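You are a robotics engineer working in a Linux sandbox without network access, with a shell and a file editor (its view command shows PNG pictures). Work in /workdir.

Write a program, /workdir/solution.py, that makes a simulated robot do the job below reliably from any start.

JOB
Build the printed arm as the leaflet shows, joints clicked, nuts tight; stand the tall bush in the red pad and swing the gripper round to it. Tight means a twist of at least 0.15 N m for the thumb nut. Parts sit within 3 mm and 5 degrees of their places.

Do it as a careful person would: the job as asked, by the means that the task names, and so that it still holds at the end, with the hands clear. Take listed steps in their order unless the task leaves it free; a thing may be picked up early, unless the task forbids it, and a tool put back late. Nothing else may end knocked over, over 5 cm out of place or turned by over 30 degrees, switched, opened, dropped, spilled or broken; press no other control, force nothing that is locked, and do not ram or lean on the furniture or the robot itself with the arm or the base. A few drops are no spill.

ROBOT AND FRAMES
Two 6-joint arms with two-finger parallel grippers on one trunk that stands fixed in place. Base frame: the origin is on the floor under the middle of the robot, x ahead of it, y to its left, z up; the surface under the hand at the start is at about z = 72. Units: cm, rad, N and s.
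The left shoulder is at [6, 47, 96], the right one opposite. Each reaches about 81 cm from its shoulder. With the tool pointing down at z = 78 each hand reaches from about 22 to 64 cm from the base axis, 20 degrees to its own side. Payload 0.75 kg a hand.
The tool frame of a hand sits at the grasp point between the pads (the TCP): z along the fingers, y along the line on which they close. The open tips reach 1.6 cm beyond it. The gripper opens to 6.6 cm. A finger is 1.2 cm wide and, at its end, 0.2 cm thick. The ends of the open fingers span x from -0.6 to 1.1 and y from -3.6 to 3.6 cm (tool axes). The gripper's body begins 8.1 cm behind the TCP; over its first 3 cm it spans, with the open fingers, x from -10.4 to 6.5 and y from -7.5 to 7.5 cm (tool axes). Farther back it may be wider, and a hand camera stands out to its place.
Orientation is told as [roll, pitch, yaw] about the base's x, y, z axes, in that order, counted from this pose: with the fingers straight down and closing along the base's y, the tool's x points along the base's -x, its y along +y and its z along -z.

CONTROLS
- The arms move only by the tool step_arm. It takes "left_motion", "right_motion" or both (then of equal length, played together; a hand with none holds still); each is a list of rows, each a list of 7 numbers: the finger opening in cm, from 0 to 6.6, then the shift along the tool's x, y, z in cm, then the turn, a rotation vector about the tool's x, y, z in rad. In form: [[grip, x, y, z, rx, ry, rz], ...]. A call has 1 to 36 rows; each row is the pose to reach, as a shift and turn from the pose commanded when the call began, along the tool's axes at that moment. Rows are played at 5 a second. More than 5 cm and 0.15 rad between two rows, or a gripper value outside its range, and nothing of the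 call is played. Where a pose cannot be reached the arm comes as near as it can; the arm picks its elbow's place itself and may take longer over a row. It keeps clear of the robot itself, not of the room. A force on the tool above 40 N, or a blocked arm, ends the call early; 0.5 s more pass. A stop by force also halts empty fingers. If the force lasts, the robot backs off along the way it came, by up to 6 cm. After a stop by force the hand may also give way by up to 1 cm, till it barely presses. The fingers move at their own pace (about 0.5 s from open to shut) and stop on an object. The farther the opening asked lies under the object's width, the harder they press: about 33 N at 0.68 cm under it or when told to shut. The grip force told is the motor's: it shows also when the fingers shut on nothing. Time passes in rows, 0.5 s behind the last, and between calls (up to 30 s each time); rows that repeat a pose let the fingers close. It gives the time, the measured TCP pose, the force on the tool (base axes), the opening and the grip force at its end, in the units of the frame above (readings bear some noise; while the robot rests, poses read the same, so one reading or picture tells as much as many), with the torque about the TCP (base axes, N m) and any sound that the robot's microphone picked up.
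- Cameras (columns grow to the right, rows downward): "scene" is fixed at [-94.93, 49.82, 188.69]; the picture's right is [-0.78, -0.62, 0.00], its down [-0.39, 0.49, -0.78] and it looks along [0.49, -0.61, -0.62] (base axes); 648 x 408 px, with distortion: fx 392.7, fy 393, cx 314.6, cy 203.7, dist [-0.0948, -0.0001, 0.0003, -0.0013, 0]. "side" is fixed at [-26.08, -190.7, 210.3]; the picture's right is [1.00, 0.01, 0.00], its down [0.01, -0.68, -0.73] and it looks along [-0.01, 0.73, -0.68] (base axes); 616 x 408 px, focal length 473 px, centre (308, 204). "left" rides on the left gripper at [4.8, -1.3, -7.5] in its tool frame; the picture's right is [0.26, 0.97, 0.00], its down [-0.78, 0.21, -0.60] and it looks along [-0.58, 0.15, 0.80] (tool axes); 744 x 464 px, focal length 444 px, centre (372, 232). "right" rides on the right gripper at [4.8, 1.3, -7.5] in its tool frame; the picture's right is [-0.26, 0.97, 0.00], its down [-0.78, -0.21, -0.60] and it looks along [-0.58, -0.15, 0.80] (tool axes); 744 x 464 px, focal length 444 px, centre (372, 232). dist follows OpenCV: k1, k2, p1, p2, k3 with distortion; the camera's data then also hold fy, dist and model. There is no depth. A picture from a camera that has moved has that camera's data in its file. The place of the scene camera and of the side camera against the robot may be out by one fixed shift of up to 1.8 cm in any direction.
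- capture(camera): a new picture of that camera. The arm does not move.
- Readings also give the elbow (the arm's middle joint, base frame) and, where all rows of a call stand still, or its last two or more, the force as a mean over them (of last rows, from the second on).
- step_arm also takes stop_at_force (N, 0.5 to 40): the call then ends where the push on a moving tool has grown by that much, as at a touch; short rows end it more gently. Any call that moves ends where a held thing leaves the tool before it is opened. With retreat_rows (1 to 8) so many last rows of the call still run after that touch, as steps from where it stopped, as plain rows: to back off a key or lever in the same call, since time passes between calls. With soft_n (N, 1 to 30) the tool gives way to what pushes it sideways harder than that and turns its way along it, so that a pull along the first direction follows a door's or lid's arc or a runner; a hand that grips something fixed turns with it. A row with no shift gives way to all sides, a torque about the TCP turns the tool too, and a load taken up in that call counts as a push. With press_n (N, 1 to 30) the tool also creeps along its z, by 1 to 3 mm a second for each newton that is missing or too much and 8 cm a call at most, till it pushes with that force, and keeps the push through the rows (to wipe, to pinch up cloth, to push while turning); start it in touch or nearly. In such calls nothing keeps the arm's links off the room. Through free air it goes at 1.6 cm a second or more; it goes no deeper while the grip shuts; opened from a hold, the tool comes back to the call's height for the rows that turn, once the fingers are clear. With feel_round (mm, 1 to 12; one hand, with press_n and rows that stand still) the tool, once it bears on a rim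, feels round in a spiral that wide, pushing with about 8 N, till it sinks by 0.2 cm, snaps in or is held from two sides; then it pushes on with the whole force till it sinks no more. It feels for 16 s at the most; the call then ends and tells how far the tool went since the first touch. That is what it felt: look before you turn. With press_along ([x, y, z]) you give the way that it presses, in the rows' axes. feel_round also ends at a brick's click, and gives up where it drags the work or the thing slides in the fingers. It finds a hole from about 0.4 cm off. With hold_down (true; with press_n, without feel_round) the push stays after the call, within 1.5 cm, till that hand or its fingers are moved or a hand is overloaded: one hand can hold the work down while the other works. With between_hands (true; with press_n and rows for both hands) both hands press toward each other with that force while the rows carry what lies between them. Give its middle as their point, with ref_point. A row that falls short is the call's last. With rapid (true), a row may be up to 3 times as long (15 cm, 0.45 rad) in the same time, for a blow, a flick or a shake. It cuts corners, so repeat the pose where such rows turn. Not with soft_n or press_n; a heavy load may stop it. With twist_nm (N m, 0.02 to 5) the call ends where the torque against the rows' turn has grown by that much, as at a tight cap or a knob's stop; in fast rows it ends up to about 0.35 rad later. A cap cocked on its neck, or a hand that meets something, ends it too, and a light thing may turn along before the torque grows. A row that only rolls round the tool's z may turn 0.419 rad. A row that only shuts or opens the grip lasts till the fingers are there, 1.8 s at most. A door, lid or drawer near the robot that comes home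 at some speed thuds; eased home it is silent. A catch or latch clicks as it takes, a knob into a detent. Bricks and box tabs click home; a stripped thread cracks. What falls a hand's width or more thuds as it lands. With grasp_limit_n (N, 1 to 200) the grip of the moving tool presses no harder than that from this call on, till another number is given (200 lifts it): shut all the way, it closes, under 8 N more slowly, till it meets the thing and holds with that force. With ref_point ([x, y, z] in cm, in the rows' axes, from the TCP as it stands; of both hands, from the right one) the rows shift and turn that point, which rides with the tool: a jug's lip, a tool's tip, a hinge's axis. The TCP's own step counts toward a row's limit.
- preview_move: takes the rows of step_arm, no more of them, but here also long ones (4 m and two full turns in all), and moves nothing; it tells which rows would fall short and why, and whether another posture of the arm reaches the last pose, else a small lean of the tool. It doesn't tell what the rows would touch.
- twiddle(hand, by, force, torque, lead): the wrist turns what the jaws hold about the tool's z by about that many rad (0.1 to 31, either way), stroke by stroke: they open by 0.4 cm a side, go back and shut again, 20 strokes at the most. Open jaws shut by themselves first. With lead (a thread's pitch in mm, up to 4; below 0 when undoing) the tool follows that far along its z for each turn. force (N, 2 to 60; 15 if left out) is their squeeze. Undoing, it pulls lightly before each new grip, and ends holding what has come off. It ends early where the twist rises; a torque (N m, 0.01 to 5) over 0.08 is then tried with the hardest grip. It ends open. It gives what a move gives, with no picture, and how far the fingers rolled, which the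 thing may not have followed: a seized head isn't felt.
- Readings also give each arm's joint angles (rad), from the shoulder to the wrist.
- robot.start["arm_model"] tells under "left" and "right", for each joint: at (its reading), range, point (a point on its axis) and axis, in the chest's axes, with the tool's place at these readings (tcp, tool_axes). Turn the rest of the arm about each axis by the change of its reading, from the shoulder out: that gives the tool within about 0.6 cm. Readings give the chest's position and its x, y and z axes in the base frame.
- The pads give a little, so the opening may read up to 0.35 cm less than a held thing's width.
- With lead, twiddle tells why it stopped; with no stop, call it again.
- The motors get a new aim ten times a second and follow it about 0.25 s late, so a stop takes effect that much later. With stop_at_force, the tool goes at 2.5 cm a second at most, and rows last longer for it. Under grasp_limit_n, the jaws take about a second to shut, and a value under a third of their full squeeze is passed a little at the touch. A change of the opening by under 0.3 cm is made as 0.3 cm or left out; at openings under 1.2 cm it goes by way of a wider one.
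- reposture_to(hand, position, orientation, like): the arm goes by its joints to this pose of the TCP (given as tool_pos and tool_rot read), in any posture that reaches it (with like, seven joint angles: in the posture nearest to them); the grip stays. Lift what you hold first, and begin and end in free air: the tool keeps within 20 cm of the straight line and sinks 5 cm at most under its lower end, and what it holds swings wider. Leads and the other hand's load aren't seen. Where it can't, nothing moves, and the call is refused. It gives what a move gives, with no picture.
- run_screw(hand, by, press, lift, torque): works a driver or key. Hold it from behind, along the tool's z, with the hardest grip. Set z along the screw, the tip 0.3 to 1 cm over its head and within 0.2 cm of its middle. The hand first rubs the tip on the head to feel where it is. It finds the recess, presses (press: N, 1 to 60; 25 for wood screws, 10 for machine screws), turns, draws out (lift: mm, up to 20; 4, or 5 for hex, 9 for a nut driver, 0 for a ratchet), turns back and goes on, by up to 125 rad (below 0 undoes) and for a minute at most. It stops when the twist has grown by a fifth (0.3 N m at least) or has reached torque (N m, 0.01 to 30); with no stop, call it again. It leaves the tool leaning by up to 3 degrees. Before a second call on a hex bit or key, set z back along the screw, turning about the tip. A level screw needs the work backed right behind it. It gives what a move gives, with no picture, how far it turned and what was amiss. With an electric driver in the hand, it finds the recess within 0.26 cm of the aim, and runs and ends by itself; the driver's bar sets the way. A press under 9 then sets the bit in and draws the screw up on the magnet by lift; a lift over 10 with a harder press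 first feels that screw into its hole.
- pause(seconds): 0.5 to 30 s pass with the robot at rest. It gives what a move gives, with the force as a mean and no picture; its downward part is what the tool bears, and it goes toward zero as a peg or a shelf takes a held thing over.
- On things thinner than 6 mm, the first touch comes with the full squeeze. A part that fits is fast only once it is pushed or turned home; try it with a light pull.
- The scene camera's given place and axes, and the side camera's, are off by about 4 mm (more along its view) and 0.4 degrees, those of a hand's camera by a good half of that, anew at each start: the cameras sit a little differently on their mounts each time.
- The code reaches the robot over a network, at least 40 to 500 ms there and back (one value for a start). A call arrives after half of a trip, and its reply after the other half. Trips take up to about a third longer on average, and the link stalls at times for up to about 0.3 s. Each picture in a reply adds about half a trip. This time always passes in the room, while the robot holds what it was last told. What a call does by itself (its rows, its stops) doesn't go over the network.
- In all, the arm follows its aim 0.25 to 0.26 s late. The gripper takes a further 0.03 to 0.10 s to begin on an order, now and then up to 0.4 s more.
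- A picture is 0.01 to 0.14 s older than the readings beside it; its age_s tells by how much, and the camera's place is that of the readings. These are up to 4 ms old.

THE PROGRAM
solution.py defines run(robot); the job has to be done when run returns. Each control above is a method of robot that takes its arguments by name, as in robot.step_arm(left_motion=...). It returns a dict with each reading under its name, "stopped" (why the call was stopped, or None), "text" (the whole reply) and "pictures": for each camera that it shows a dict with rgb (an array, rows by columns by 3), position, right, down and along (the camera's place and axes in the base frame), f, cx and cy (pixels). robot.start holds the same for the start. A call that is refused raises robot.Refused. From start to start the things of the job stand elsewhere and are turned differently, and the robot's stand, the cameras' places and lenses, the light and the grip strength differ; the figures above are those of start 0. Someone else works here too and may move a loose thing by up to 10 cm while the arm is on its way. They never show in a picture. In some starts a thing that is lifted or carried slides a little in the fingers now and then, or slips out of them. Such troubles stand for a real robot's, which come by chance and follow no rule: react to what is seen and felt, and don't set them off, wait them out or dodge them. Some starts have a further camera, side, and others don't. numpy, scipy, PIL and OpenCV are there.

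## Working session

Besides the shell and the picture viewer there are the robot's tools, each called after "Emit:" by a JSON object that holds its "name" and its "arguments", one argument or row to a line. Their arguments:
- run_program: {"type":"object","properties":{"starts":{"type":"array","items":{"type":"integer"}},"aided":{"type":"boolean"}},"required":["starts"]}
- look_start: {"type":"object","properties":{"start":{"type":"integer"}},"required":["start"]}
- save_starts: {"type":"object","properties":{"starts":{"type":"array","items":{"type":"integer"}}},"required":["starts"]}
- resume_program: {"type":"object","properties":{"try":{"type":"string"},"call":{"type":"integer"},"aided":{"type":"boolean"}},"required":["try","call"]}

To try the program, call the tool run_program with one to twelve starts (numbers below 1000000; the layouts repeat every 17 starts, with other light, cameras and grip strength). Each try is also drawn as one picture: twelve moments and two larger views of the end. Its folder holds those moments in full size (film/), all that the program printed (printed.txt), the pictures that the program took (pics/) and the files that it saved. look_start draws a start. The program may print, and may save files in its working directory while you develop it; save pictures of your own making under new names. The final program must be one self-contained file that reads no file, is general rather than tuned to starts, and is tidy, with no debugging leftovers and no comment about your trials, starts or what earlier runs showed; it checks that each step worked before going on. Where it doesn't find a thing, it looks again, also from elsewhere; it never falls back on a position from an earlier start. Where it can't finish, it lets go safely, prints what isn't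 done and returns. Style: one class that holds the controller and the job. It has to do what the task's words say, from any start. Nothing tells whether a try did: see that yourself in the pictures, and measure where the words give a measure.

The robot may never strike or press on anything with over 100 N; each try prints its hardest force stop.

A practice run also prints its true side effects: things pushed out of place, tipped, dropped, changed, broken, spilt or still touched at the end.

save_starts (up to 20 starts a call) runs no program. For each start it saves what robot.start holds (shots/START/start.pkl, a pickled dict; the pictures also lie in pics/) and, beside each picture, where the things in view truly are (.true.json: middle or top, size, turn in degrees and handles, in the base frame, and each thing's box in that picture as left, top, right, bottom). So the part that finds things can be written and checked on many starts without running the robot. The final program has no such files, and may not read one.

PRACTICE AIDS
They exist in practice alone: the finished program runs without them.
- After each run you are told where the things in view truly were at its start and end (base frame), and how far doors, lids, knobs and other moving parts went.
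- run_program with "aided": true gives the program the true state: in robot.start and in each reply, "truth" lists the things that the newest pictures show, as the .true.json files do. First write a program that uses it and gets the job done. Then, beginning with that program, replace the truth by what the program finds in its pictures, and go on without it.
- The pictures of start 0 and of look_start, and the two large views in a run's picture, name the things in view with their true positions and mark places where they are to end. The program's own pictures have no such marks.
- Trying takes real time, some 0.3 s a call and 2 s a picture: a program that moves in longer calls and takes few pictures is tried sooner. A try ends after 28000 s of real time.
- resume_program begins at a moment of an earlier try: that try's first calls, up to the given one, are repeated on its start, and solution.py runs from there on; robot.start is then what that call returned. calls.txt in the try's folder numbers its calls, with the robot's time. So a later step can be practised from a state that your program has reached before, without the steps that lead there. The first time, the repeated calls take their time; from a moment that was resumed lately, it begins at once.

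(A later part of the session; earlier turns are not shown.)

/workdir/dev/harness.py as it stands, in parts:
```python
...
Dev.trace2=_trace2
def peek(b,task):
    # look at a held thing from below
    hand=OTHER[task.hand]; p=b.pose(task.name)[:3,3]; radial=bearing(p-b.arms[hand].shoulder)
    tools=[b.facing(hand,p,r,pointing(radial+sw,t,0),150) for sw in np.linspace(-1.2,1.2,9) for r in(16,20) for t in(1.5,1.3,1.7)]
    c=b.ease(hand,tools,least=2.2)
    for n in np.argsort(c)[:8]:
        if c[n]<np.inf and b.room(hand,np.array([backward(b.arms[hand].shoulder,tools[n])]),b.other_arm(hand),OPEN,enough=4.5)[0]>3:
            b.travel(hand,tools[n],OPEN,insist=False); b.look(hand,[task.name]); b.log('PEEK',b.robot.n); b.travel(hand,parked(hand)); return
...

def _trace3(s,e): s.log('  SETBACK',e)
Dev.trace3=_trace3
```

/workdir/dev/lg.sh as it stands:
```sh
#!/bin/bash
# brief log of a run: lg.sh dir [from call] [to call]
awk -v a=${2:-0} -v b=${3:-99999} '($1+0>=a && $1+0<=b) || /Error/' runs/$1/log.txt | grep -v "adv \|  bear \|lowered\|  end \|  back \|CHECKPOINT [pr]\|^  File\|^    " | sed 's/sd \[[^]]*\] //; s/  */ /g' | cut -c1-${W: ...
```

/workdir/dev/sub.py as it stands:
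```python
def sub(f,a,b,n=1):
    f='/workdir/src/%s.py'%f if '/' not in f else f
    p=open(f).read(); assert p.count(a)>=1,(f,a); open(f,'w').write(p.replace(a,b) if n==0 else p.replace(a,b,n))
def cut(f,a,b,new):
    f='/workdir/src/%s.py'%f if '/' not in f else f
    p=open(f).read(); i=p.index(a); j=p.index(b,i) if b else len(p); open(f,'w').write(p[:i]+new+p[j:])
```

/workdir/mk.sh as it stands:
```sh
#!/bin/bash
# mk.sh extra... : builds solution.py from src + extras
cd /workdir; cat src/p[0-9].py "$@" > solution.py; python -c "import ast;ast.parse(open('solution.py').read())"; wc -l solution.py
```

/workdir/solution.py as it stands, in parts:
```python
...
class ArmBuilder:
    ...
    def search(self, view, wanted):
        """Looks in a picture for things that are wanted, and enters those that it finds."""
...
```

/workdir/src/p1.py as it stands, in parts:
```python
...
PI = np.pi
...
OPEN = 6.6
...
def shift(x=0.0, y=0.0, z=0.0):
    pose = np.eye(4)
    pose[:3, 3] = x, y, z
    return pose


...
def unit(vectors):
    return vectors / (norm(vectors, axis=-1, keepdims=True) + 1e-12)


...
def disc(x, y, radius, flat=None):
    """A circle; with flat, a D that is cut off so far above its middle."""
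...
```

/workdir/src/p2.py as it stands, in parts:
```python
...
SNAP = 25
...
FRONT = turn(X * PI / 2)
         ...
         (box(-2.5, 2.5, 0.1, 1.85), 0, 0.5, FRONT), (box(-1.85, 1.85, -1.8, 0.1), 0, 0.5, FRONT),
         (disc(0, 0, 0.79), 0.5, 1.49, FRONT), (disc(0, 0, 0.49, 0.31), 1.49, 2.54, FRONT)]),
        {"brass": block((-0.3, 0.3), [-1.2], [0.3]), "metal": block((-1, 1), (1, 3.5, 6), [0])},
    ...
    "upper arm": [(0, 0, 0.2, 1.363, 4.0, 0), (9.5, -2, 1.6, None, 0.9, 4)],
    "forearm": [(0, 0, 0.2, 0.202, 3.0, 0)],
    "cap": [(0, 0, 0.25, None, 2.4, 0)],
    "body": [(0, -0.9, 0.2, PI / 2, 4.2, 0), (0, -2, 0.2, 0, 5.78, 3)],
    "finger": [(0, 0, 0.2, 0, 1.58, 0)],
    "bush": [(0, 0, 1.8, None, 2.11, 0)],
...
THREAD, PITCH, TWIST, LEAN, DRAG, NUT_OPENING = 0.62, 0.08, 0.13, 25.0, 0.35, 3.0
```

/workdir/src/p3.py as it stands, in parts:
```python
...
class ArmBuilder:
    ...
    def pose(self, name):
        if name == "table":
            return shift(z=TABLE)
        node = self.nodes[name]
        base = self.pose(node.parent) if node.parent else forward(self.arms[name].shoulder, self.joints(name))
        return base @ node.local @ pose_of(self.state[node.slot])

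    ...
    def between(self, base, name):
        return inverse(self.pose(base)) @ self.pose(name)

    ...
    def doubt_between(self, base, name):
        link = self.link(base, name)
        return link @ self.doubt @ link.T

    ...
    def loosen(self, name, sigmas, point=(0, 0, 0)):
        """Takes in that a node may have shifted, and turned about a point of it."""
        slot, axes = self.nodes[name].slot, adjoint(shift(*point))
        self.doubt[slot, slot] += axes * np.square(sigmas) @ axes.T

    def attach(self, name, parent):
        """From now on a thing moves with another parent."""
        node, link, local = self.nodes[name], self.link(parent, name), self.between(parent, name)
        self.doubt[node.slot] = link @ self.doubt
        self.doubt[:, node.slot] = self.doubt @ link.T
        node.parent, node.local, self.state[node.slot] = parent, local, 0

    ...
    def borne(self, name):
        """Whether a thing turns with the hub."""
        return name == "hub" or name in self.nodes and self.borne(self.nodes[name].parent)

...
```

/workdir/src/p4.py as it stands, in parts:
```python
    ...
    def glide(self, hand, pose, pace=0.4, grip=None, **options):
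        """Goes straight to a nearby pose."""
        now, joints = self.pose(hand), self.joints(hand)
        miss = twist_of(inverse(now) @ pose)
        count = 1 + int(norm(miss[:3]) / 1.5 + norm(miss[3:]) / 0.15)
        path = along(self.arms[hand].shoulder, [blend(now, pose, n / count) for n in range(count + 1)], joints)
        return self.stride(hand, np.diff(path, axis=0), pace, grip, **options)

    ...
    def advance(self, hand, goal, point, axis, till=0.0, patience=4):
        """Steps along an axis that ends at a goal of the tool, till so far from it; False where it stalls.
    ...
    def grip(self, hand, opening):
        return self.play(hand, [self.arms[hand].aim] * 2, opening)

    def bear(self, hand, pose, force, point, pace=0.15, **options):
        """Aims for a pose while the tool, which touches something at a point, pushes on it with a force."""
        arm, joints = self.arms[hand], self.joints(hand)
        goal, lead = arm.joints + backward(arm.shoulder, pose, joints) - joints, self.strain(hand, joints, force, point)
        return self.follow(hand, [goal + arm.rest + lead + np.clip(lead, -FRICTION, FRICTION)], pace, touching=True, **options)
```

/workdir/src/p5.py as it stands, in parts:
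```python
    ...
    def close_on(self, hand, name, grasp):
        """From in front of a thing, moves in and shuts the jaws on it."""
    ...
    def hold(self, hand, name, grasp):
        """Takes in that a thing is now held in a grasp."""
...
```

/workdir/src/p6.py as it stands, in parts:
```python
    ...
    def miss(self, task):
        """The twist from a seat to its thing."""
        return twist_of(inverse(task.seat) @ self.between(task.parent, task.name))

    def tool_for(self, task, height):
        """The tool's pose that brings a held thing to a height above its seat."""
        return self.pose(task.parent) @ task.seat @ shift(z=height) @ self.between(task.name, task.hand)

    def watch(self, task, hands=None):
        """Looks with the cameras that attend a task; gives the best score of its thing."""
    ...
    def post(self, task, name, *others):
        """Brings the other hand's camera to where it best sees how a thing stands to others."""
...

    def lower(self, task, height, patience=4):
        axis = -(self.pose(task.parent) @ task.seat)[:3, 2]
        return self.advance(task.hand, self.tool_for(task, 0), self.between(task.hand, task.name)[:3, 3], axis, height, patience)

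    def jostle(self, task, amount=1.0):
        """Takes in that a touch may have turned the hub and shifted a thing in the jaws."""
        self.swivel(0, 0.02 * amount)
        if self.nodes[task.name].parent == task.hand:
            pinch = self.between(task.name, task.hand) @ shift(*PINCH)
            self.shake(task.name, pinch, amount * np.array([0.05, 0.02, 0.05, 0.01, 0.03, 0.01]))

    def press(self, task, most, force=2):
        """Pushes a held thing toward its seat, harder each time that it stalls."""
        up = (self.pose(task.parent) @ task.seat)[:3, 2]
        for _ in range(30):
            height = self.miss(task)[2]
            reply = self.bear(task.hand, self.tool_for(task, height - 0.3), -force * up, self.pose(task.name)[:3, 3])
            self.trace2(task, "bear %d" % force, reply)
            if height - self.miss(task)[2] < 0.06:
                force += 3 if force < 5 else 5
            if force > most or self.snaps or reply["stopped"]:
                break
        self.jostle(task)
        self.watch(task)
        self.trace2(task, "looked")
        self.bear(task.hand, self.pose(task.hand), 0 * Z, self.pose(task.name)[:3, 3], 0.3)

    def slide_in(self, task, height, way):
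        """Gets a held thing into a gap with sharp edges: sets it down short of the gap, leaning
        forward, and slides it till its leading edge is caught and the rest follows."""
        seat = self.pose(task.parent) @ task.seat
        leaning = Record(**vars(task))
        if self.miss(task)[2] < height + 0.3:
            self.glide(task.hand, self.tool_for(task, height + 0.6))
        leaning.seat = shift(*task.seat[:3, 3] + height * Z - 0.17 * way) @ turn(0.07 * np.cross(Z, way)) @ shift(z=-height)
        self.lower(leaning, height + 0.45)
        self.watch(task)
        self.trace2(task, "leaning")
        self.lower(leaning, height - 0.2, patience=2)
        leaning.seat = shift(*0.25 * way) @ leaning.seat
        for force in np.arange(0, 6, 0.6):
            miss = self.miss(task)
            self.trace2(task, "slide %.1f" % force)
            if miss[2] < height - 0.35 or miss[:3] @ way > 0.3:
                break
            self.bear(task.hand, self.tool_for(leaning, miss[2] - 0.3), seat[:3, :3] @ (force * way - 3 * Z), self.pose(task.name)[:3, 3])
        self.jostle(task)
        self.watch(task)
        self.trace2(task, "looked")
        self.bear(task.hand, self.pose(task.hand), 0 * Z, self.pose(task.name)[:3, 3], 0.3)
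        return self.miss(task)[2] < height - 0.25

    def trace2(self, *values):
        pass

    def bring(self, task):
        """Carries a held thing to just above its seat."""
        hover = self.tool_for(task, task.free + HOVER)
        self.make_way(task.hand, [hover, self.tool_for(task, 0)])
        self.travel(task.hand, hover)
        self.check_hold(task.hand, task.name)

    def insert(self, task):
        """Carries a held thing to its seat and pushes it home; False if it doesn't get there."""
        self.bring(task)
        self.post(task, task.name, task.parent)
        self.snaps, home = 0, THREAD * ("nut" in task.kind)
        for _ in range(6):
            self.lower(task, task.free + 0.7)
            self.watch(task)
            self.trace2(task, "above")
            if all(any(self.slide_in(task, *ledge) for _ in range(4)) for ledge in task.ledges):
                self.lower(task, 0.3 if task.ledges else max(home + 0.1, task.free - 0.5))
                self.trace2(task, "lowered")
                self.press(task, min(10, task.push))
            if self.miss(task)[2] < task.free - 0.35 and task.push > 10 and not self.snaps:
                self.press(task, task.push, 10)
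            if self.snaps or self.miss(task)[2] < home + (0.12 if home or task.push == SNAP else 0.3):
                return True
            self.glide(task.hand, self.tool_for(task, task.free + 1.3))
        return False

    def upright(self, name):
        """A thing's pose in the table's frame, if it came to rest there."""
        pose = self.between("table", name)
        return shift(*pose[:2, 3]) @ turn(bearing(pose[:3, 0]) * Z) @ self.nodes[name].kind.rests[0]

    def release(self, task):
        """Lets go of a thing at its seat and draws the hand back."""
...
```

```bash
cd /workdir/dev; cat > e.py <<'E'
from sub import *
sub('p2','"forearm": [(0, 0, 0.2, 0.202, 3.0, 0)]','"forearm": [(0, 0, 0.45, 0.202, 3.0, 0)]')
sub('p2','"cap": [(0, 0, 0.25, None, 2.4, 0)]','"cap": [(0, 0, 0.45, None, 2.4, 0)]')
sub('p2','"body": [(0, -0.9, 0.2, PI / 2, 4.2, 0), (0, -2, 0.2, 0, 5.78, 3)]','"body": [(0, -0.9, 0.45, PI / 2, 4.2, 0), (0, -2, 0.3, 0, 5.78, 3)]')
sub('p2','"finger": [(0, 0, 0.2, 0, 1.58, 0)]','"finger": [(0, 0, 0.45, 0, 1.58, 0)]')
cut('p6','    def press(self','    def slide_in','''    def press(self, task, most, force=2):
        """Pushes a held thing toward its seat, harder each time that it stalls; a level push leans the hub on its stop."""
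        way = -(self.pose(task.parent) @ task.seat)[:3, 2]
        if abs(way[2]) < 0.5:
            lever = np.cross(Z, (self.pose(task.name) - self.pose("hub"))[:3, 3])
            way = way + lever / (lever @ lever)
        for _ in range(30):
            height = self.miss(task)[2]
            reply = self.bear(task.hand, self.tool_for(task, height - 0.3), force * way, self.pose(task.name)[:3, 3])
            self.trace2(task, "bear %d" % force, reply)
            if height - self.miss(task)[2] < 0.06:
                force += 3 if force < 5 else 5
            if force > most or self.snaps or reply["stopped"]:
                break
        self.bear(task.hand, self.pose(task.hand), 0 * Z, self.pose(task.name)[:3, 3], 0.3)
        self.jostle(task)
        self.watch(task)
        self.trace2(task, "looked")

    def regrip(self, task):
        """Takes a thing that sits on its pegs anew, as the jaws may have slid down it."""
        hand = task.hand
        self.attach(task.name, task.parent)
        self.grip(hand, min(OPEN, self.arms[hand].opening + 0.8))
        self.loosen(task.name, [0.03, 0.03, 0.05, 0.02, 0.02, 0.02])
        self.glide(hand, self.pose(hand) @ shift(z=-1.5))
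        self.close_on(hand, task.name, task.grasp)
        self.hold(hand, task.name, task.grasp)
        self.watch(task)
        self.trace2(task, "regripped")

''')
cut('p6','    def insert(self','    def upright','''    def insert(self, task):
        """Carries a held thing to its seat and pushes it home; False if it doesn't get there."""
        self.bring(task)
        if self.borne(self.nodes[task.parent].parent):
            self.loosen(task.parent, [0.04, 0.04, 0.04, 0.006, 0.006, 0.006], task.seat[:3, 3])
        self.post(task, task.name, task.parent)
        self.snaps, home = 0, THREAD * ("nut" in task.kind)
        for _ in range(6):
            self.lower(task, task.free + 0.7)
            self.watch(task)
            self.trace2(task, "above")
            if all(any(self.slide_in(task, *ledge) for _ in range(4)) for ledge in task.ledges):
                self.lower(task, 0.3 if task.ledges else max(home + 0.1, task.free - 0.5), patience=3)
                self.trace2(task, "lowered")
                self.press(task, min(10, task.push))
            for again in range(2 * (task.push == SNAP)):
                if not self.snaps and self.miss(task)[2] < task.free - 0.35:
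                    if again:
                        self.regrip(task)
                    self.press(task, SNAP, 10)
            if self.snaps if task.push == SNAP else self.miss(task)[2] < home + (0.12 if home else 0.3):
                return True
            self.glide(task.hand, self.tool_for(task, task.free + 1.3))
        return False

''')
E
python3 e.py; cd ..; ./mk.sh dev/harness.py dev/main.py; grep "PEEK" runs/032_start12/log.txt; grep -n "^ *142[0-3]\b\|^ *149[3-7]\b" runs/032_start12/calls.txt | cut -c1-150; tail -3 runs/032_start12/calls.txt | cut -c1-150; sed -n '1224,1230p' runs/032_start12/calls.txt | cut -c1-150
```

```text
2069 solution.py
1420:1420 2245.4 s step_arm
1421:1421 2245.5 s capture
1422:1422 2251.8 s step_arm
1423:1423 2257.0 s step_arm
1493:1493 2347.0 s step_arm
1494:1494 2348.4 s step_arm
1495:1495 2349.2 s step_arm
1496:1496 2350.7 s step_arm
1497:1497 2350.8 s capture
1626 2490.7 s capture
1627 2492.8 s step_arm
1628 2494.2 s step_arm
1224 1963.3 s step_arm
1225 1964.9 s step_arm
1226 1965.0 s capture
1227 1968.1 s step_arm
1228 1974.6 s step_arm
1229 1974.7 s capture
1230 1976.7 s step_arm
```

```bash
cd /workdir/dev; python3 - <<'E'
from sub import *
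cut('/workdir/dev/harness.py','def peek(b','def _trace3','')
E
cd ..; ./mk.sh dev/harness.py dev/main.py
```

```text
2054 solution.py
```

Emit:
{"name": "resume_program", "arguments": {
  "try": "028_start12",
  "call": 1226,
  "aided": true
}}

```text
start 12: the program ran to its end; ended at 2181 s after 169 calls; force stops 0; side effects: arm upper is still touched; picture: runs/033_start12/film.png
truly, at the start (base frame, cm): arm foot middle [45.9, 12.0, 73.2], turned -96.0 degrees; gear motor middle [43.7, 1.2, 73.9], turned -72.0 degrees; motor clamp middle [30.0, -4.6, 72.5], turned -85.0 degrees; tall bush middle [28.1, -15.2, 73.8], turned -85.0 degrees; arm column middle [66.2, 12.1, 76.6], turned -91.0 degrees; shoulder bracket middle [59.0, 25.7, 75.6], turned -88.0 degrees; upper arm middle [55.2, -26.8, 73.6], turned -89.0 degrees; forearm middle [49.1, -24.5, 73.2], turned -8.0 degrees; elbow cap middle [41.6, -10.1, 72.7], turned -117.0 degrees; gripper body middle [39.4, -18.0, 73.2], turned -93.0 degrees; gripper finger middle [40.1, -27.8, 72.6], turned -78.0 degrees; gripper finger middle [33.5, -34.1, 72.6], turned -65.0 degrees; thumb nut middle [33.2, 13.5, 72.7], turned -148.0 degrees; thumb nut middle [29.7, 6.8, 72.7], turned -179.0 degrees; thumb nut middle [40.5, 20.3, 72.7], turned -161.0 degrees; thumb nut middle [38.2, 8.4, 72.7], turned -165.0 degrees
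truly, at the end (base frame, cm): arm foot middle [52.5, 0.4, 85.4], turned -75.0 degrees; gear motor middle [53.7, 0.8, 97.0], turned -74.0 degrees; motor clamp middle [53.5, 0.6, 99.3], turned -75.0 degrees; tall bush middle [28.1, -15.2, 73.8], turned -85.0 degrees; arm column middle [52.5, 0.4, 90.0], turned -75.0 degrees; shoulder bracket middle [53.1, 0.6, 97.0], turned -75.0 degrees; upper arm middle [47.6, -5.7, 96.3], turned -76.0 degrees; forearm middle [49.1, -24.5, 73.2], turned -8.0 degrees; elbow cap middle [41.6, -10.1, 72.7], turned -117.0 degrees; gripper body middle [39.4, -18.0, 73.2], turned -93.0 degrees; gripper finger middle [40.1, -27.8, 72.6], turned -78.0 degrees; gripper finger middle [33.5, -34.1, 72.6], turned -65.0 degrees; thumb nut middle [53.4, -3.1, 86.1], turned -126.0 degrees; thumb nut middle [51.6, 4.1, 86.1], turned -136.0 degrees; thumb nut middle [54.1, -1.7, 100.5], turned 51.0 degrees; thumb nut middle [52.8, 3.1, 100.6], turned -21.0 degrees
```

```bash
cd /workdir; dev/lg.sh 033_start12 1260 | grep -v "score\|picked"
```

```text
1262 2021 swung 3.4 3.3 go 0.2 [-0. 0. -0.1 -0.1 0.1 -0. ] 
1266 2024 swing left 0.3 [-0. 0. -0.1 -0.1 0.1 -0.1] 
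1266 2024 plan upper arm to motor 3.2 right w4.0 t10 r0 
1289 2059 above [ 0.6 -0.2 20.1 0.4 0.1 0.2] hub -0.3 [47.9, -5.3, 96.4] y-74.0 t90
1301 2074 looked [-2.4 -1. 12.1 0.5 0.8 -0.8] hub -0.4 [48.6, -4.8, 96.2] y-74.0 t90
1307 2080 above [ 1.2 0. 19.3 -0.5 1.5 0. ] hub -0.4 [48.0, -5.4, 96.4] y-74.0 t89
1319 2095 looked [-4.3 -3.3 11.9 -0. 1.5 -0.2] hub -0.7 [48.6, -4.6, 96.0] y-74.0 t90
1328 2103 above [ 0.9 -0.3 19. -0.2 1.5 0.1] hub -0.5 [48.0, -5.3, 96.4] y-74.0 t89
1340 2118 looked [-3.2 -2. 12. 0.3 1. -0.4] hub -0.7 [48.6, -4.7, 96.1] y-75.0 t90
1345 2123 above [ 1.1 -0.4 19.8 -0.3 1.2 0.3] hub -0.7 [47.9, -5.3, 96.3] y-74.0 t89
1357 2137 looked [-4. -2.3 11.9 0. 1.2 -0.3] hub -0.9 [48.5, -4.6, 96.1] y-75.0 t90
1362 2142 above [ 2.1 0.6 19.3 0.1 1. 0. ] hub -0.8 [48.0, -5.3, 96.4] y-75.0 t90
1374 2157 looked [-0.2 -1.9 11.9 0.8 1. 0.1] hub -0.9 [48.6, -4.9, 96.1] y-75.0 t90
1382 2164 above [ 1.8 1.1 19.1 0.2 1.8 -0.7] hub -0.9 [48.1, -5.3, 96.4] y-74.0 t90
1394 2179 looked [-2. -2.7 11.6 0.7 0.9 -0.9] hub -0.9 [48.6, -4.9, 96.0] y-75.0 t90
1395 2181 Traceback (most recent call last):
RuntimeError: the upper arm doesn't go on
```

```bash
cd /workdir; awk '$1>=1289 && $1<=1374' runs/033_start12/log.txt | sed 's/  */ /g; s/ rest.*//; s/ hub.*//' | cut -d' ' -f1,3- | cut -c1-110 | awk '{printf "%s; ", $0} /looked/{print ""}'; python3 - <<'E'
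import cv2,numpy as np
a=[cv2.resize(cv2.imread('/workdir/runs/033_start12/ov/%d.jpg'%n)[280:600,720:1120],None,fx=1.3,fy=1.3,interpolation=cv2.INTER_CUBIC) for n in (1289,1301,1374)]
cv2.imwrite('/workdir/v/a.png',np.hstack(a))
E
```

```text
1289 above [ 0.6 -0.2 20.1 0.4 0.1 0.2] sd [1.3 0.4 0.4 0.5 0.9 0.7]; 1289 adv 20.1 [-0.16 0.62 0.23]; 1290 adv 16.9 [ 0.01 -0.11 -1.66]; 1291 adv 13.6 [ 0.16 -0.56 0.67]; 1292 adv 11.8 [ 0.16 -0.55 1.33]; 1293 adv 11.4 [ 0.72 -2.62 1.62]; 1294 adv 11.4 [ 1.28 -4.71 1.29]; 1295 adv 11.2 [ 1.27 -4.68 1.24]; 1295 lowered [-4.8 -1.3 11.2 0.1 0.3 -0.1] ; 1296 bear 2 [-4.9 -1.2 11.3 0.4 0.7 -0.2] F [-3. 6. -3.]; 1297 bear 5 [-4.4 -1. 11.3 0.4 0.6 -0.3] F [-5. 2. -3.]; 1298 bear 10 [-3.3 -0.6 11.6 0.4 0.6 -0.5] F [-8. 5. -5.]; 1301 looked [-2.4 -1. 12.1 0.5 0.8 -0.8] sd [1.3 0.4 0.4 0.5 0.9 0.7]; 
1302 adv 24.5 [ 0.09 -0.22 2.79]; 1303 adv 22.0 [-0.46 1.74 0.3 ]; 1304 adv 20.6 [-0.16 0.65 1.03]; 1305 adv 19.2 [-0.26 0.98 0.38]; 1307 above [ 1.2 0. 19.3 -0.5 1.5 0. ] sd [1.2 0.4 0.4 0.5 0.9 0.6]; 1307 adv 19.3 [-0.31 1.18 -0.03]; 1308 adv 16.7 [-0.06 0.05 -4.34]; 1309 adv 13.8 [ 0.03 -0.17 -1.1 ]; 1310 adv 11.9 [ 0.3 -1.12 -0.08]; 1311 adv 11.7 [ 1.18 -4.4 1.09]; 1312 adv 11.8 [ 1.32 -4.93 1.18]; 1313 adv 11.6 [ 1.47 -5.5 1.13]; 1313 lowered [-5.7 -1.1 11.6 -0.1 0.4 -0.3] ; 1314 bear 2 [-6.4 -2.3 11.9 0.1 1. 0.3] F [ 1. 10. -5.]; 1315 bear 5 [-4.7 -2.4 11.9 0.1 0.9 0.1] F [-4. 6. -6.]; 1316 bear 10 [-3.5 -2.6 11.7 -0.1 0.8 -0.1] F [-10. 4. -6.]; 1319 looked [-4.3 -3.3 11.9 -0. 1.5 -0.2] sd [1.2 0.4 0.4 0.5 0.9 0.7]; 
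1320 adv 23.6 [-0.11 0.55 2.76]; 1321 adv 20.9 [-0.56 2.16 0.46]; 1322 adv 19.8 [-0.28 1.08 0.07]; 1323 adv 19.8 [-0.32 1.21 -0.16]; 1324 adv 19.8 [-0.31 1.18 -0.28]; 1325 adv 19.9 [ 0.07 -0.21 1.63]; 1326 adv 19.1 [-0.1 0.42 0.54]; 1328 above [ 0.9 -0.3 19. -0.2 1.5 0.1] sd [1.2 0.4 0.4 0.5 0.8 0.6]; 1328 adv 19.0 [-0.22 0.87 0.28]; 1329 adv 15.4 [ 0.37 -1.49 -1.62]; 1330 adv 12.7 [-0.11 0.42 -0.27]; 1331 adv 11.6 [ 0.19 -0.69 0.35]; 1332 adv 11.6 [ 1.03 -3.92 0.92]; 1333 adv 11.8 [ 1.21 -4.59 1.12]; 1334 adv 11.4 [ 1.37 -5.19 1.43]; 1334 lowered [-5.4 -1.5 11.4 -0.1 0.4 0.3] ; 1335 bear 2 [-5.3 -1.4 11.7 0. 0.5 0.1] F [-2. 6. -3.]; 1336 bear 5 [-5. -1.3 11.7 0.1 0.7 0.1] F [-2. 8. -6.]; 1337 bear 10 [-4.2 -0.7 11.8 0.2 0.8 -0.4] F [-11. 5. -3.]; 1340 looked [-3.2 -2. 12. 0.3 1. -0.4] sd [1.2 0.4 0.4 0.5 0.9 0.7]; 
1341 adv 24.5 [ 0.07 -0.16 2.31]; 1342 adv 20.9 [-0.64 2.52 1.08]; 1343 adv 19.5 [-0.21 0.85 0.48]; 1345 above [ 1.1 -0.4 19.8 -0.3 1.2 0.3] sd [1.2 0.4 0.4 0.5 0.8 0.6]; 1345 adv 19.8 [-0.26 1.02 0.42]; 1346 adv 17.0 [ 0.26 -1.17 -3.94]; 1347 adv 13.6 [-0.19 0.72 -0.21]; 1348 adv 11.8 [ 0.29 -1.12 0.13]; 1349 adv 11.9 [ 1.05 -4.01 0.96]; 1350 adv 11.7 [ 1.47 -5.61 1.74]; 1351 adv 11.6 [ 1.6 -6.1 1.64]; 1351 lowered [-6.3 -1.7 11.6 -0.2 0.7 0. ] ; 1352 bear 2 [-5.7 -1.9 11.9 0.1 0.9 0.1] F [ 1. 10. -5.]; 1353 bear 5 [-4.2 -1.9 12. 0.1 0.8 -0. ] F [-4. 3. -4.]; 1354 bear 10 [-3.6 -1.7 11.7 -0.1 0.7 -0.1] F [-11. 1. -4.]; 1357 looked [-4. -2.3 11.9 0. 1.2 -0.3] sd [1.2 0.4 0.4 0.5 0.8 0.6]; 
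1358 adv 23.9 [ 0.25 -0.89 2.19]; 1359 adv 21.8 [-0.52 2.16 2.39]; 1360 adv 19.3 [-0.43 1.7 0.03]; 1362 above [ 2.1 0.6 19.3 0.1 1. 0. ] sd [1.2 0.3 0.4 0.4 0.8 0.6]; 1362 adv 19.3 [-0.52 2.01 -0.56]; 1363 adv 16.7 [ 0.09 -0.54 -3.84]; 1364 adv 15.0 [ 0.43 -1.69 -0.23]; 1365 adv 12.0 [ 0.55 -2.12 0.61]; 1366 adv 11.8 [ 0.91 -3.56 0.08]; 1367 adv 11.7 [ 1.08 -4.23 0.34]; 1368 adv 11.6 [ 1.14 -4.43 0.49]; 1368 lowered [-4.6 -0.5 11.6 -0. 0.3 0.1] ; 1369 bear 2 [-3.5 -1.2 11.9 0.3 0.8 0.1] F [ 0. 10. -4.]; 1370 bear 5 [-2.6 -1.3 12. 0.5 0.8 0.2] F [-2. 8. -4.]; 1371 bear 10 [-1.1 -1.2 11.7 0.3 0.6 -0.3] F [-8. 6. -4.]; 1374 looked [-0.2 -1.9 11.9 0.8 1. 0.1] sd [1.2 0.4 0.4 0.5 0.8 0.6]; 
```

View /workdir/v/a.png

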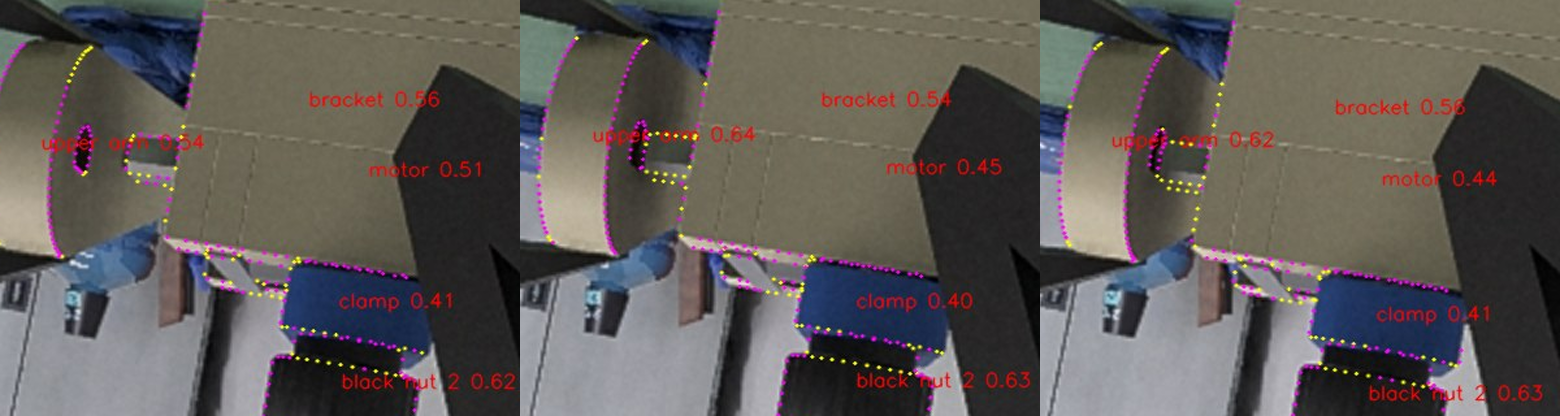

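```bash
cd /workdir/dev; cat > e.py <<'E'
from sub import *
sub('p2','(disc(0, 0, 0.49, 0.31), 1.49, 2.54, FRONT)','(disc(0, 0, 0.49, 0.31), 1.49, 2.58, FRONT)')
sub('p6','''        for _ in range(6):
            self.lower(task, task.free + 0.7)
            self.watch(task)
            self.trace2(task, "above")
''','''        for attempt in range(8):
            self.lower(task, task.free + 0.7)
            self.watch(task)
            if attempt or np.diag(self.doubt_between(task.parent, task.name))[:2].max() > 0.07 ** 2:
                self.post(task, task.name, task.parent)
            self.trace2(task, "above")
''')
sub('p6','''                self.lower(task, 0.3 if task.ledges else max(home + 0.1, task.free - 0.5), patience=3)
''','''                self.lower(task, 0.3 if task.ledges else max(home + 0.1, task.free - 0.5), 3, self.upstream(task))
''')
cut('p6','    def lower(self','    def jostle','''    def lower(self, task, height, patience=4, aside=(0, 0, 0)):
        axis = -(self.pose(task.parent) @ task.seat)[:3, 2]
        goal = shift(*aside) @ self.tool_for(task, 0)
        return self.advance(task.hand, goal, self.between(task.hand, task.name)[:3, 3], axis, height, patience)

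    def upstream(self, task):
        """A small shift against the way in which the soft waist lets a blocked thing slide aside."""
        seat = self.pose(task.parent) @ task.seat
        soft = unit(np.cross(Z, seat[:3, 3] - self.arms[task.hand].shoulder))
        share = -soft @ seat[:3, 2]
        return 0.2 * share * (soft + share * seat[:3, 2])

''')
E
python3 e.py; cd ..; ./mk.sh dev/harness.py dev/main.py
```

```text
2064 solution.py
```

Emit:
{"name": "resume_program", "arguments": {
  "try": "028_start12",
  "call": 1226,
  "aided": true
}}

```text
start 12: the program ran to its end; ended at 2530 s after 393 calls; force stops 0; side effects: none; picture: runs/034_start12/film.png
truly, at the start (base frame, cm): arm foot middle [45.9, 12.0, 73.2], turned -96.0 degrees; gear motor middle [43.7, 1.2, 73.9], turned -72.0 degrees; motor clamp middle [30.0, -4.6, 72.5], turned -85.0 degrees; tall bush middle [28.1, -15.2, 73.8], turned -85.0 degrees; arm column middle [66.2, 12.1, 76.6], turned -91.0 degrees; shoulder bracket middle [59.0, 25.7, 75.6], turned -88.0 degrees; upper arm middle [55.2, -26.8, 73.6], turned -89.0 degrees; forearm middle [49.1, -24.5, 73.2], turned -8.0 degrees; elbow cap middle [41.6, -10.1, 72.7], turned -117.0 degrees; gripper body middle [39.4, -18.0, 73.2], turned -93.0 degrees; gripper finger middle [40.1, -27.8, 72.6], turned -78.0 degrees; gripper finger middle [33.5, -34.1, 72.6], turned -65.0 degrees; thumb nut middle [33.2, 13.5, 72.7], turned -148.0 degrees; thumb nut middle [29.7, 6.8, 72.7], turned -179.0 degrees; thumb nut middle [40.5, 20.3, 72.7], turned -161.0 degrees; thumb nut middle [38.2, 8.4, 72.7], turned -165.0 degrees
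truly, at the end (base frame, cm): arm foot middle [52.5, 0.5, 85.4], turned -120.0 degrees; gear motor middle [53.6, -0.1, 97.0], turned -118.0 degrees; motor clamp middle [53.3, -0.1, 99.3], turned -119.0 degrees; tall bush middle [40.8, -6.7, 74.2], turned 124.0 degrees; arm column middle [52.5, 0.5, 90.0], turned -119.0 degrees; shoulder bracket middle [53.0, 0.2, 97.0], turned -119.0 degrees; upper arm middle [46.8, -1.5, 96.3], turned -118.0 degrees; forearm middle [43.3, -6.4, 88.9], turned -118.0 degrees; elbow cap middle [43.1, -5.3, 94.9], turned -117.0 degrees; gripper body middle [41.7, -6.9, 81.8], turned -118.0 degrees; gripper finger middle [40.2, -8.3, 77.8], turned -118.0 degrees; gripper finger middle [42.2, -4.6, 77.9], turned -118.0 degrees; thumb nut middle [50.7, -2.7, 86.1], turned -170.0 degrees; thumb nut middle [54.3, 3.7, 86.1], turned -180.0 degrees; thumb nut middle [52.1, -2.2, 100.5], turned 7.0 degrees; thumb nut middle [54.5, 2.2, 100.6], turned -64.0 degrees
```

```bash
cd /workdir; dev/lg.sh 034_start12 1260 | grep -v "score\|picked"; grep above runs/034_start12/log.txt | sed 's/.*sd/sd/; s/hub.*//' | tr '\n' ' '
```

```text
1261 2020 swung 3.5 3.3 go 0.2 [-0. 0. -0.1 -0.1 0.1 -0. ] 
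1265 2024 swing left 0.2 [-0.1 -0. -0.1 -0.1 0.1 -0. ] 
1265 2024 plan upper arm to motor 3.2 right w4.0 t10 r0 
1293 2068 above [-1.6 -1.3 17.9 -0.4 -0.1 0.3] hub -0.3 [48.0, -5.2, 96.3] y-74.0 t89
1308 2084 looked [ 0.2 0.8 0.9 -0.1 0.1 -0.6] hub -0.4 [49.7, -5.0, 96.3] y-74.0 t90
1311 2092 ! step_arm heard: snap | stopped in row 5 (right hand): the arm was blocked; the commanded pose is now the measured one ['heard', 'stops so 
1314 2093 looked [ 0.3 0.2 -0.3 -0.2 0.2 -0.7] hub -0.4 [49.9, -4.9, 96.3] y-74.0 t90
1318 2097 released [ 0.2 0.1 -0.1 0.1 0.2 -0.6] hub -0.4 [49.8, -4.9, 96.3] y-74.0 t90
1318 2097 CHECKPOINT step 10 real 108
1318 2097 plan forearm to upper arm 2.7 right w3.0 t0 r0 
1342 2137 above [-1.1 0.8 28. -0.1 0.1 0.1] hub -0.3 [48.1, -11.6, 89.0] y-74.0 t90
1365 2160 looked [ 0. 0. 1.2 -0.6 -1.6 -0.7] hub 0.7 [50.9, -10.9, 89.0] y-74.0 t90
1366 2163 ! step_arm heard: snap ['heard', 'stops so far']
1369 2164 looked [ 0.1 -0.1 -0. -0.7 0.2 -0.9] hub 0.6 [51.0, -10.9, 89.0] y-73.0 t90
1373 2168 released [ 0.1 -0.3 0.1 -0.8 0.2 -1. ] hub 0.4 [50.9, -10.9, 89.0] y-73.0 t90
1373 2168 CHECKPOINT step 11 real 184
1373 2168 plan cap to upper arm 3.0 right w2.4 t48 r0 
1394 2206 above [ 0.6 -1.4 16.5 -0.4 -0.1 -0.1] hub 0.2 [48.4, -10.6, 95.0] y-82.0 t91
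1404 2218 ! step_arm heard: snap ['heard', 'stops so far']
1406 2219 looked [-0.1 0.3 0.3 1.1 -0.2 -0.2] hub 0.2 [50.0, -10.2, 95.0] y-70.0 t90
1409 2223 released [-0.1 0.5 0.2 0.8 0.1 -0.1] hub 0.0 [49.9, -10.2, 94.9] y-72.0 t90
1409 2223 CHECKPOINT step 12 real 231
1409 2223 plan body to forearm 3.0 right w4.2 t42 r0 
1432 2262 above [ 0.6 -0.4 19.4 0.2 -0.2 -0.3] hub -0.0 [48.3, -13.0, 81.7] y-73.0 t90
1445 2277 ! step_arm heard: snap ['heard', 'stops so far']
1448 2279 looked [-0.2 -0.1 -0.2 0.3 -0.2 -0.3] hub 0.5 [50.3, -12.4, 81.7] y-73.0 t90
1452 2283 released [-0.1 -0.3 0.5 0.3 -0.6 -0.1] hub 0.3 [50.1, -12.4, 81.8] y-73.0 t90
1452 2283 CHECKPOINT step 13 real 288
1452 2283 plan finger 1 to body 4.6 right w1.6 t20 r0 
1475 2324 above [ 0.5 -0.1 18.4 -0.2 -0. 0.1] hub 0.2 [48.2, -15.1, 77.9] y-73.0 t90
1489 2339 looked [-0.1 -1.7 2.5 -5.2 0. 0.5] hub 0.8 [49.7, -14.6, 77.8] y-73.0 t85
1494 2347 ! step_arm heard: snap ['heard', 'stops so far']
1496 2349 looked [-0.2 -1.3 -0.8 -0.4 0. -0.7] hub 1.2 [50.3, -14.4, 77.8] y-72.0 t90
1499 2352 released [-0.1 -1.2 -0.6 -0.8 1.1 -0.7] hub 0.7 [50.0, -14.4, 77.8] y-73.0 t90
1499 2352 CHECKPOINT step 14 real 361
1499 2352 plan finger 2 to body 4.5 right w1.6 t35 r3 
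1521 2387 above [ 0.6 1.4 18.7 -0.7 0.4 -1.2] hub 0.4 [47.0, -11.0, 78.1] y-72.0 t89
1536 2404 ! step_arm heard: snap ['heard', 'stops so far']
1539 2406 looked [-0.4 -0.2 0.5 -0.1 -0.9 -0.6] hub 1.0 [48.9, -10.4, 77.9] y-73.0 t90
1543 2410 released [-0.3 -0.2 0.1 -0.3 -0.3 -0.7] hub 0.8 [48.8, -10.4, 77.9] y-73.0 t90
1543 2410 CHECKPOINT step 15 real 427
1543 2410 plan bush to stand 1.9 right w2.1 t10 r0 
1563 2444 above [ 1. 0.3 11.2 0.1 -0.6 -0.1] hub 0.7 [40.7, -6.7, 75.3] y123.0 t1
1570 2451 looked [ 0.2 0.1 0.5 -0.4 -0.2 0.3] hub 0.7 [40.8, -6.7, 74.2] y124.0 t0
1573 2454 released [ 0.5 0.1 0.5 -0.1 -0.2 0.3] hub 0.7 [40.8, -6.7, 74.2] y124.0 t0
1573 2454 CHECKPOINT step 16 real 453
1573 2454 swing left 2.6 w2.4 t62 r3 span 32 go -45.7 [ 0. 0. 0. 0. -0. -0.] 
1587 2479 swung -32.1 -32.1 go -12.9 [ 0. -0. 0. 0. 0. -0.] 
1591 2483 swing left -13.5 [ 0.1 -0. 0.1 0. -0. -0. ] 
1591 2483 swing left 1.3 w3.8 t80 r3 span 20 go -13.5 [ 0. 0. 0. -0. 0. -0.] 
1606 2508 swung -7.8 -7.5 go -6.0 [-0. 0. -0. -0. -0. 0.] 
1611 2515 swung -5.6 -5.7 go 0.1 [-0. 0. -0. -0. 0. -0.] 
1617 2519 swing left 0.1 [-0. 0. -0. -0. 0. -0.] 
sd [0.4 0.3 0.2 0.3 0.3 0.5]  sd [0.2 0.3 0.2 0.2 0.3 0.2]  sd [0.2 0.5 0.3 0.4 0.4 1. ]  sd [0.2 0.2 0.2 0.2 0.3 0.2]  sd [0.2 0.6 0.3 0.4 0.5 0.3]  sd [0.2 0.2 0.2 0.3 0.4 0.2]  sd [0.3 0.2 0.5 0.3 0.3 1. ]  
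```

View /workdir/runs/034_start12/film.png

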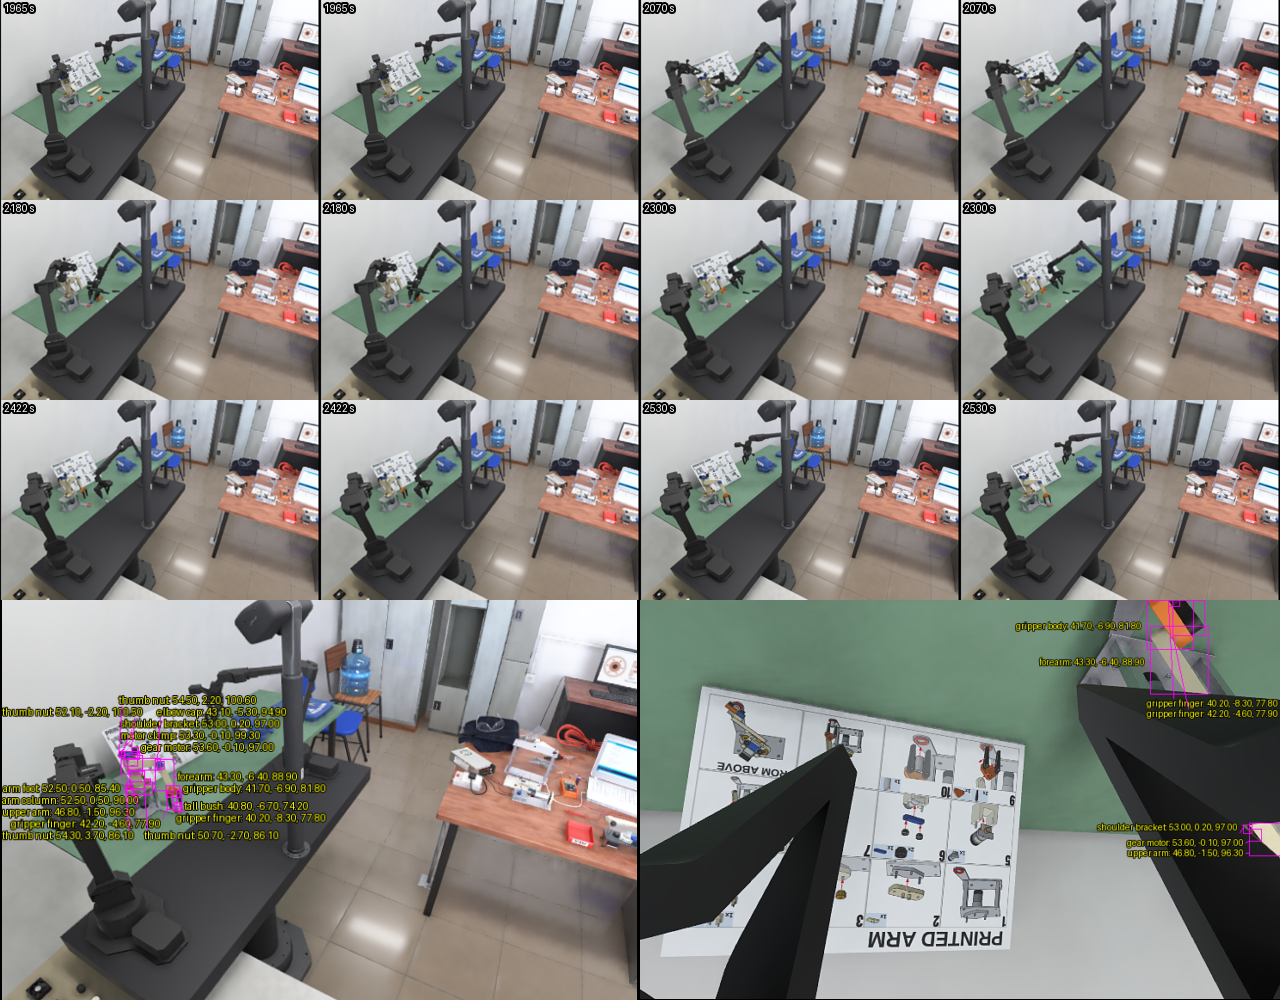

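```bash
cd /workdir/dev; cp ../solution.py ../v/sol034.py; (python3 t24b.py 0 1 2 4 5 6 7 8 > ../v/a.txt &  python3 t24b.py 9 10 11 12 13 14 15 16 > ../v/b.txt; wait); cat ../v/a.txt ../v/b.txt | python3 -c "
import sys,re
for l in sys.stdin:
    p=l.strip().split(' | '); print(' '.join(p[0].split()[:2]),' | '.join(re.sub(r' r\d| \{.*','',x) for x in p if 'FAIL' in x or '->' in x or ('@' in x and 'motor' not in x) or 'NONE' in x or float(re.search(r': ([\d.]+)',x).group(1))>(7 if 'motor' not in x else 20)))
"; sed -n 395,475p ../src/p1.py
```

```text
0 27s column: 7.2l(w1.0 t48)->[30 14 -150] 1.8l(w2.4 t42) | motor: 20.6l(w3.4 t35)r(w3.7 t42 @84)l(w3.4 t10 @99)
1 34s column: 7.1l(w1.0 t42)->[35 20 -150] 1.8l(w2.4 t42) | bracket: 7.1l(w1.2 t35)->[50 20 -60] 2.9l(w5.2 t48) | clamp: 7.5r(w2.2 t10)->[35 -4 90] 3.9l(w2.2 t48)
2 33s column: 7.1l(w1.0 t48)->[30 14 -150] 1.8l(w2.4 t42)
4 40s column: 6.6l(w1.0 t42)->[30 14 -150] 1.8l(w2.4 t42)
5 30s bracket: 9.1l(w0.5 t48)->[30 8 -120] 2.7l(w5.2 t42) | motor: 20.6l(w3.4 t35)r(w3.7 t42 @84)l(w3.4 t10 @99)
6 31s column: 6.8l(w1.0 t48)->[35 14 -120] 1.7l(w2.4 t48)
7 50s bracket: 11.7l(w0.5 t55)->[35 20 180] 4.3l(w5.2 t48) | clamp: 10.8r(w2.2 t35)l(w2.2 t62 @99) | upper arm: 8.7r(w0.9 t20)->[31 -13 -30] 2.7r(w4.0 t10)
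8 28s 
9 52s clamp: 11.1r(w2.2 t42)l(w2.2 t62 @99) | upper arm: 9.4r(w0.9 t28)->[41 12 -90] 2.9l(w4.0 t28)
10 23s 
11 51s bracket: 10.3l(w0.5 t55)->[50 20 -60] 3.3l(w5.2 t48) | clamp: 11.0r(w2.2 t20)l(w2.2 t70 @99)
12 35s column: 6.9l(w1.0 t48)->[30 14 -150] 1.8l(w2.4 t42) | clamp: 7.9r(w2.2 t10)->[35 -10 90] 4.1l(w2.2 t48)
13 43s clamp: 8.6r(w2.2 t42)->[40 2 180] 4.3l(w2.2 t42)
14 58s column: 4.2l(w3.8 t28)->[45 14 -90] 1.9l(w2.4 t55) | bracket: 9.3l(w0.5 t42)->[50 20 0] 3.0l(w5.2 t48) | clamp: FAIL | finger: 6.0r(w1.6 t48)->[41 -24 -150] 2.8r(w1.6 t28)
15 24s column: 7.0l(w1.0 t55)->[45 20 -90] 1.7l(w2.4 t48)
16 34s column: FAIL | bracket: 10.1l(w0.5 t48)->[30 20 -150] 3.1l(w5.2 t48) | clamp: 12.2l(w2.2 t55)r(w2.2 t70 @99)
    return Record(pose=pose @ pose_of(twist), info=info, pull=pull, score=score, edges=edges, scatter=scatter,
                  surprise=np.sqrt(twist @ np.linalg.solve(doubt + 1e-10 * np.eye(6), twist)))


def tint(view, kind, poses):
    """For a stack of poses in the camera's frame: the share of a thing that is in sight, and the
    share of that which has the right colour (of its worst colour)."""
    shares, sighted = [], []
    for colour, points in kind.colours.items():
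        pixels = project(view, carry(poses, points))
        sighted.append(within(view, pixels) & sample(view, view.free, pixels))
        right = sighted[-1] & sample(view, colours_of(view)[colour], pixels)
        shares.append((right.sum(1) + 0.5) / (sighted[-1].sum(1) + 0.5))
    return np.concatenate(sighted, 1).mean(1), np.min(shares, 0)


def guesses(view, camera, kind, rest, most=6):
    """Poses on the table at which a thing of a kind may rest, by colour first and then by edges."""
    step, colour = kind.step, next(iter(kind.colours))
    spot, inward = carry(rest, kind.spot), inverse(camera)
    ground = np.dstack(np.meshgrid(np.arange(18, 85, step), np.arange(-55, 55, step), TABLE + spot[2])).reshape(-1, 3)
    pixels = project(view, carry(inward, ground))
    mask = binary_fill_holes(cv2.medianBlur(np.uint8(colours_of(view)[colour] & view.free & view.unclaimed), 5))
    ground = ground[within(view, pixels) & sample(view, mask, pixels) & (unit(ground - camera[:3, 3])[:, 2] < -0.55)]
    found = []
    for yaw in [0] if kind.round else np.linspace(0, 2 * PI, int(2 * PI * kind.body.radius / step / 1.5), endpoint=False):
        poses = np.tile(turn(yaw * Z) @ shift(*-spot) @ rest, (len(ground), 1, 1))
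        poses[:, :3, 3] += ground
        poses = inward @ poses
        sighted, right = tint(view, kind, poses)
        passed = (sighted >= max(0.65, kind.sighted - 0.1)) & (right > 0.72)
        poses, right = poses[passed], right[passed]
        cells = np.floor(poses[:, :3, 3] / 8) @ [1, 100, 10000]
        for cell in np.unique(cells):
            group = poses[cells == cell]
            middle = group[len(group) // 2]
            edges = outline_from(kind.body, inverse(middle)[:3, 3], 90)
            if len(edges) < FEWEST:
                continue
            pixels = project(view, carry(group, edges[:, :3]))
            near = nearness(view, pixels, edge_terms(view, middle, edges)[1], 1 if step < 0.45 else 3)
            merit = np.where(within(view, pixels) & sample(view, view.free, pixels), near, 0.25).mean(1)
            merit *= right[cells == cell]
            found += [(merit[i], group[i]) for i in np.argsort(-merit)[:4 if kind.round else 1]]
    best = []
    for _, pose in sorted(found, key=lambda guess: -guess[0]):
        corners = carry(pose, kind.body.corners)
        if len(best) < most and all(norm(corners - carry(p, kind.body.corners), axis=1).max() > 4 * step for p in best):
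            best.append(pose)
    return best


def silhouette(view, body, pose):
    drawn = np.zeros(view.size[::-1], np.uint8)
    for corners in body.pieces:
        points = carry(pose, corners)
        if points[:, 2].min() > 0.5:
            cv2.fillConvexPoly(drawn, cv2.convexHull(np.int32(project(view, points).round())), 1)
    return drawn


def grown(drawn, margin):
    return cv2.dilate(drawn, np.ones((2 * margin + 1, 2 * margin + 1))) > 0


def stands_out(view, kind, pose):
    """Three shares: of a thing in clear sight, of its silhouette in its colours, and of bare table round it."""
    drawn, masks = silhouette(view, kind.body, pose), colours_of(view)
    inside = ~grown(1 - drawn, 2) & view.free
    ring = grown(drawn, 5) & ~grown(drawn, 2)
    bare = ring & view.free & view.unclaimed
    coloured = np.any([masks[colour] for colour in kind.colours], 0)
    framed = within(view, project(view, carry(pose, kind.body.skin))).mean()
    return (framed * view.free[ring].sum() / (ring.sum() + 1), coloured[inside].sum() / (inside.sum() + 5),
            masks["table"][bare].sum() / (bare.sum() + 20))
```

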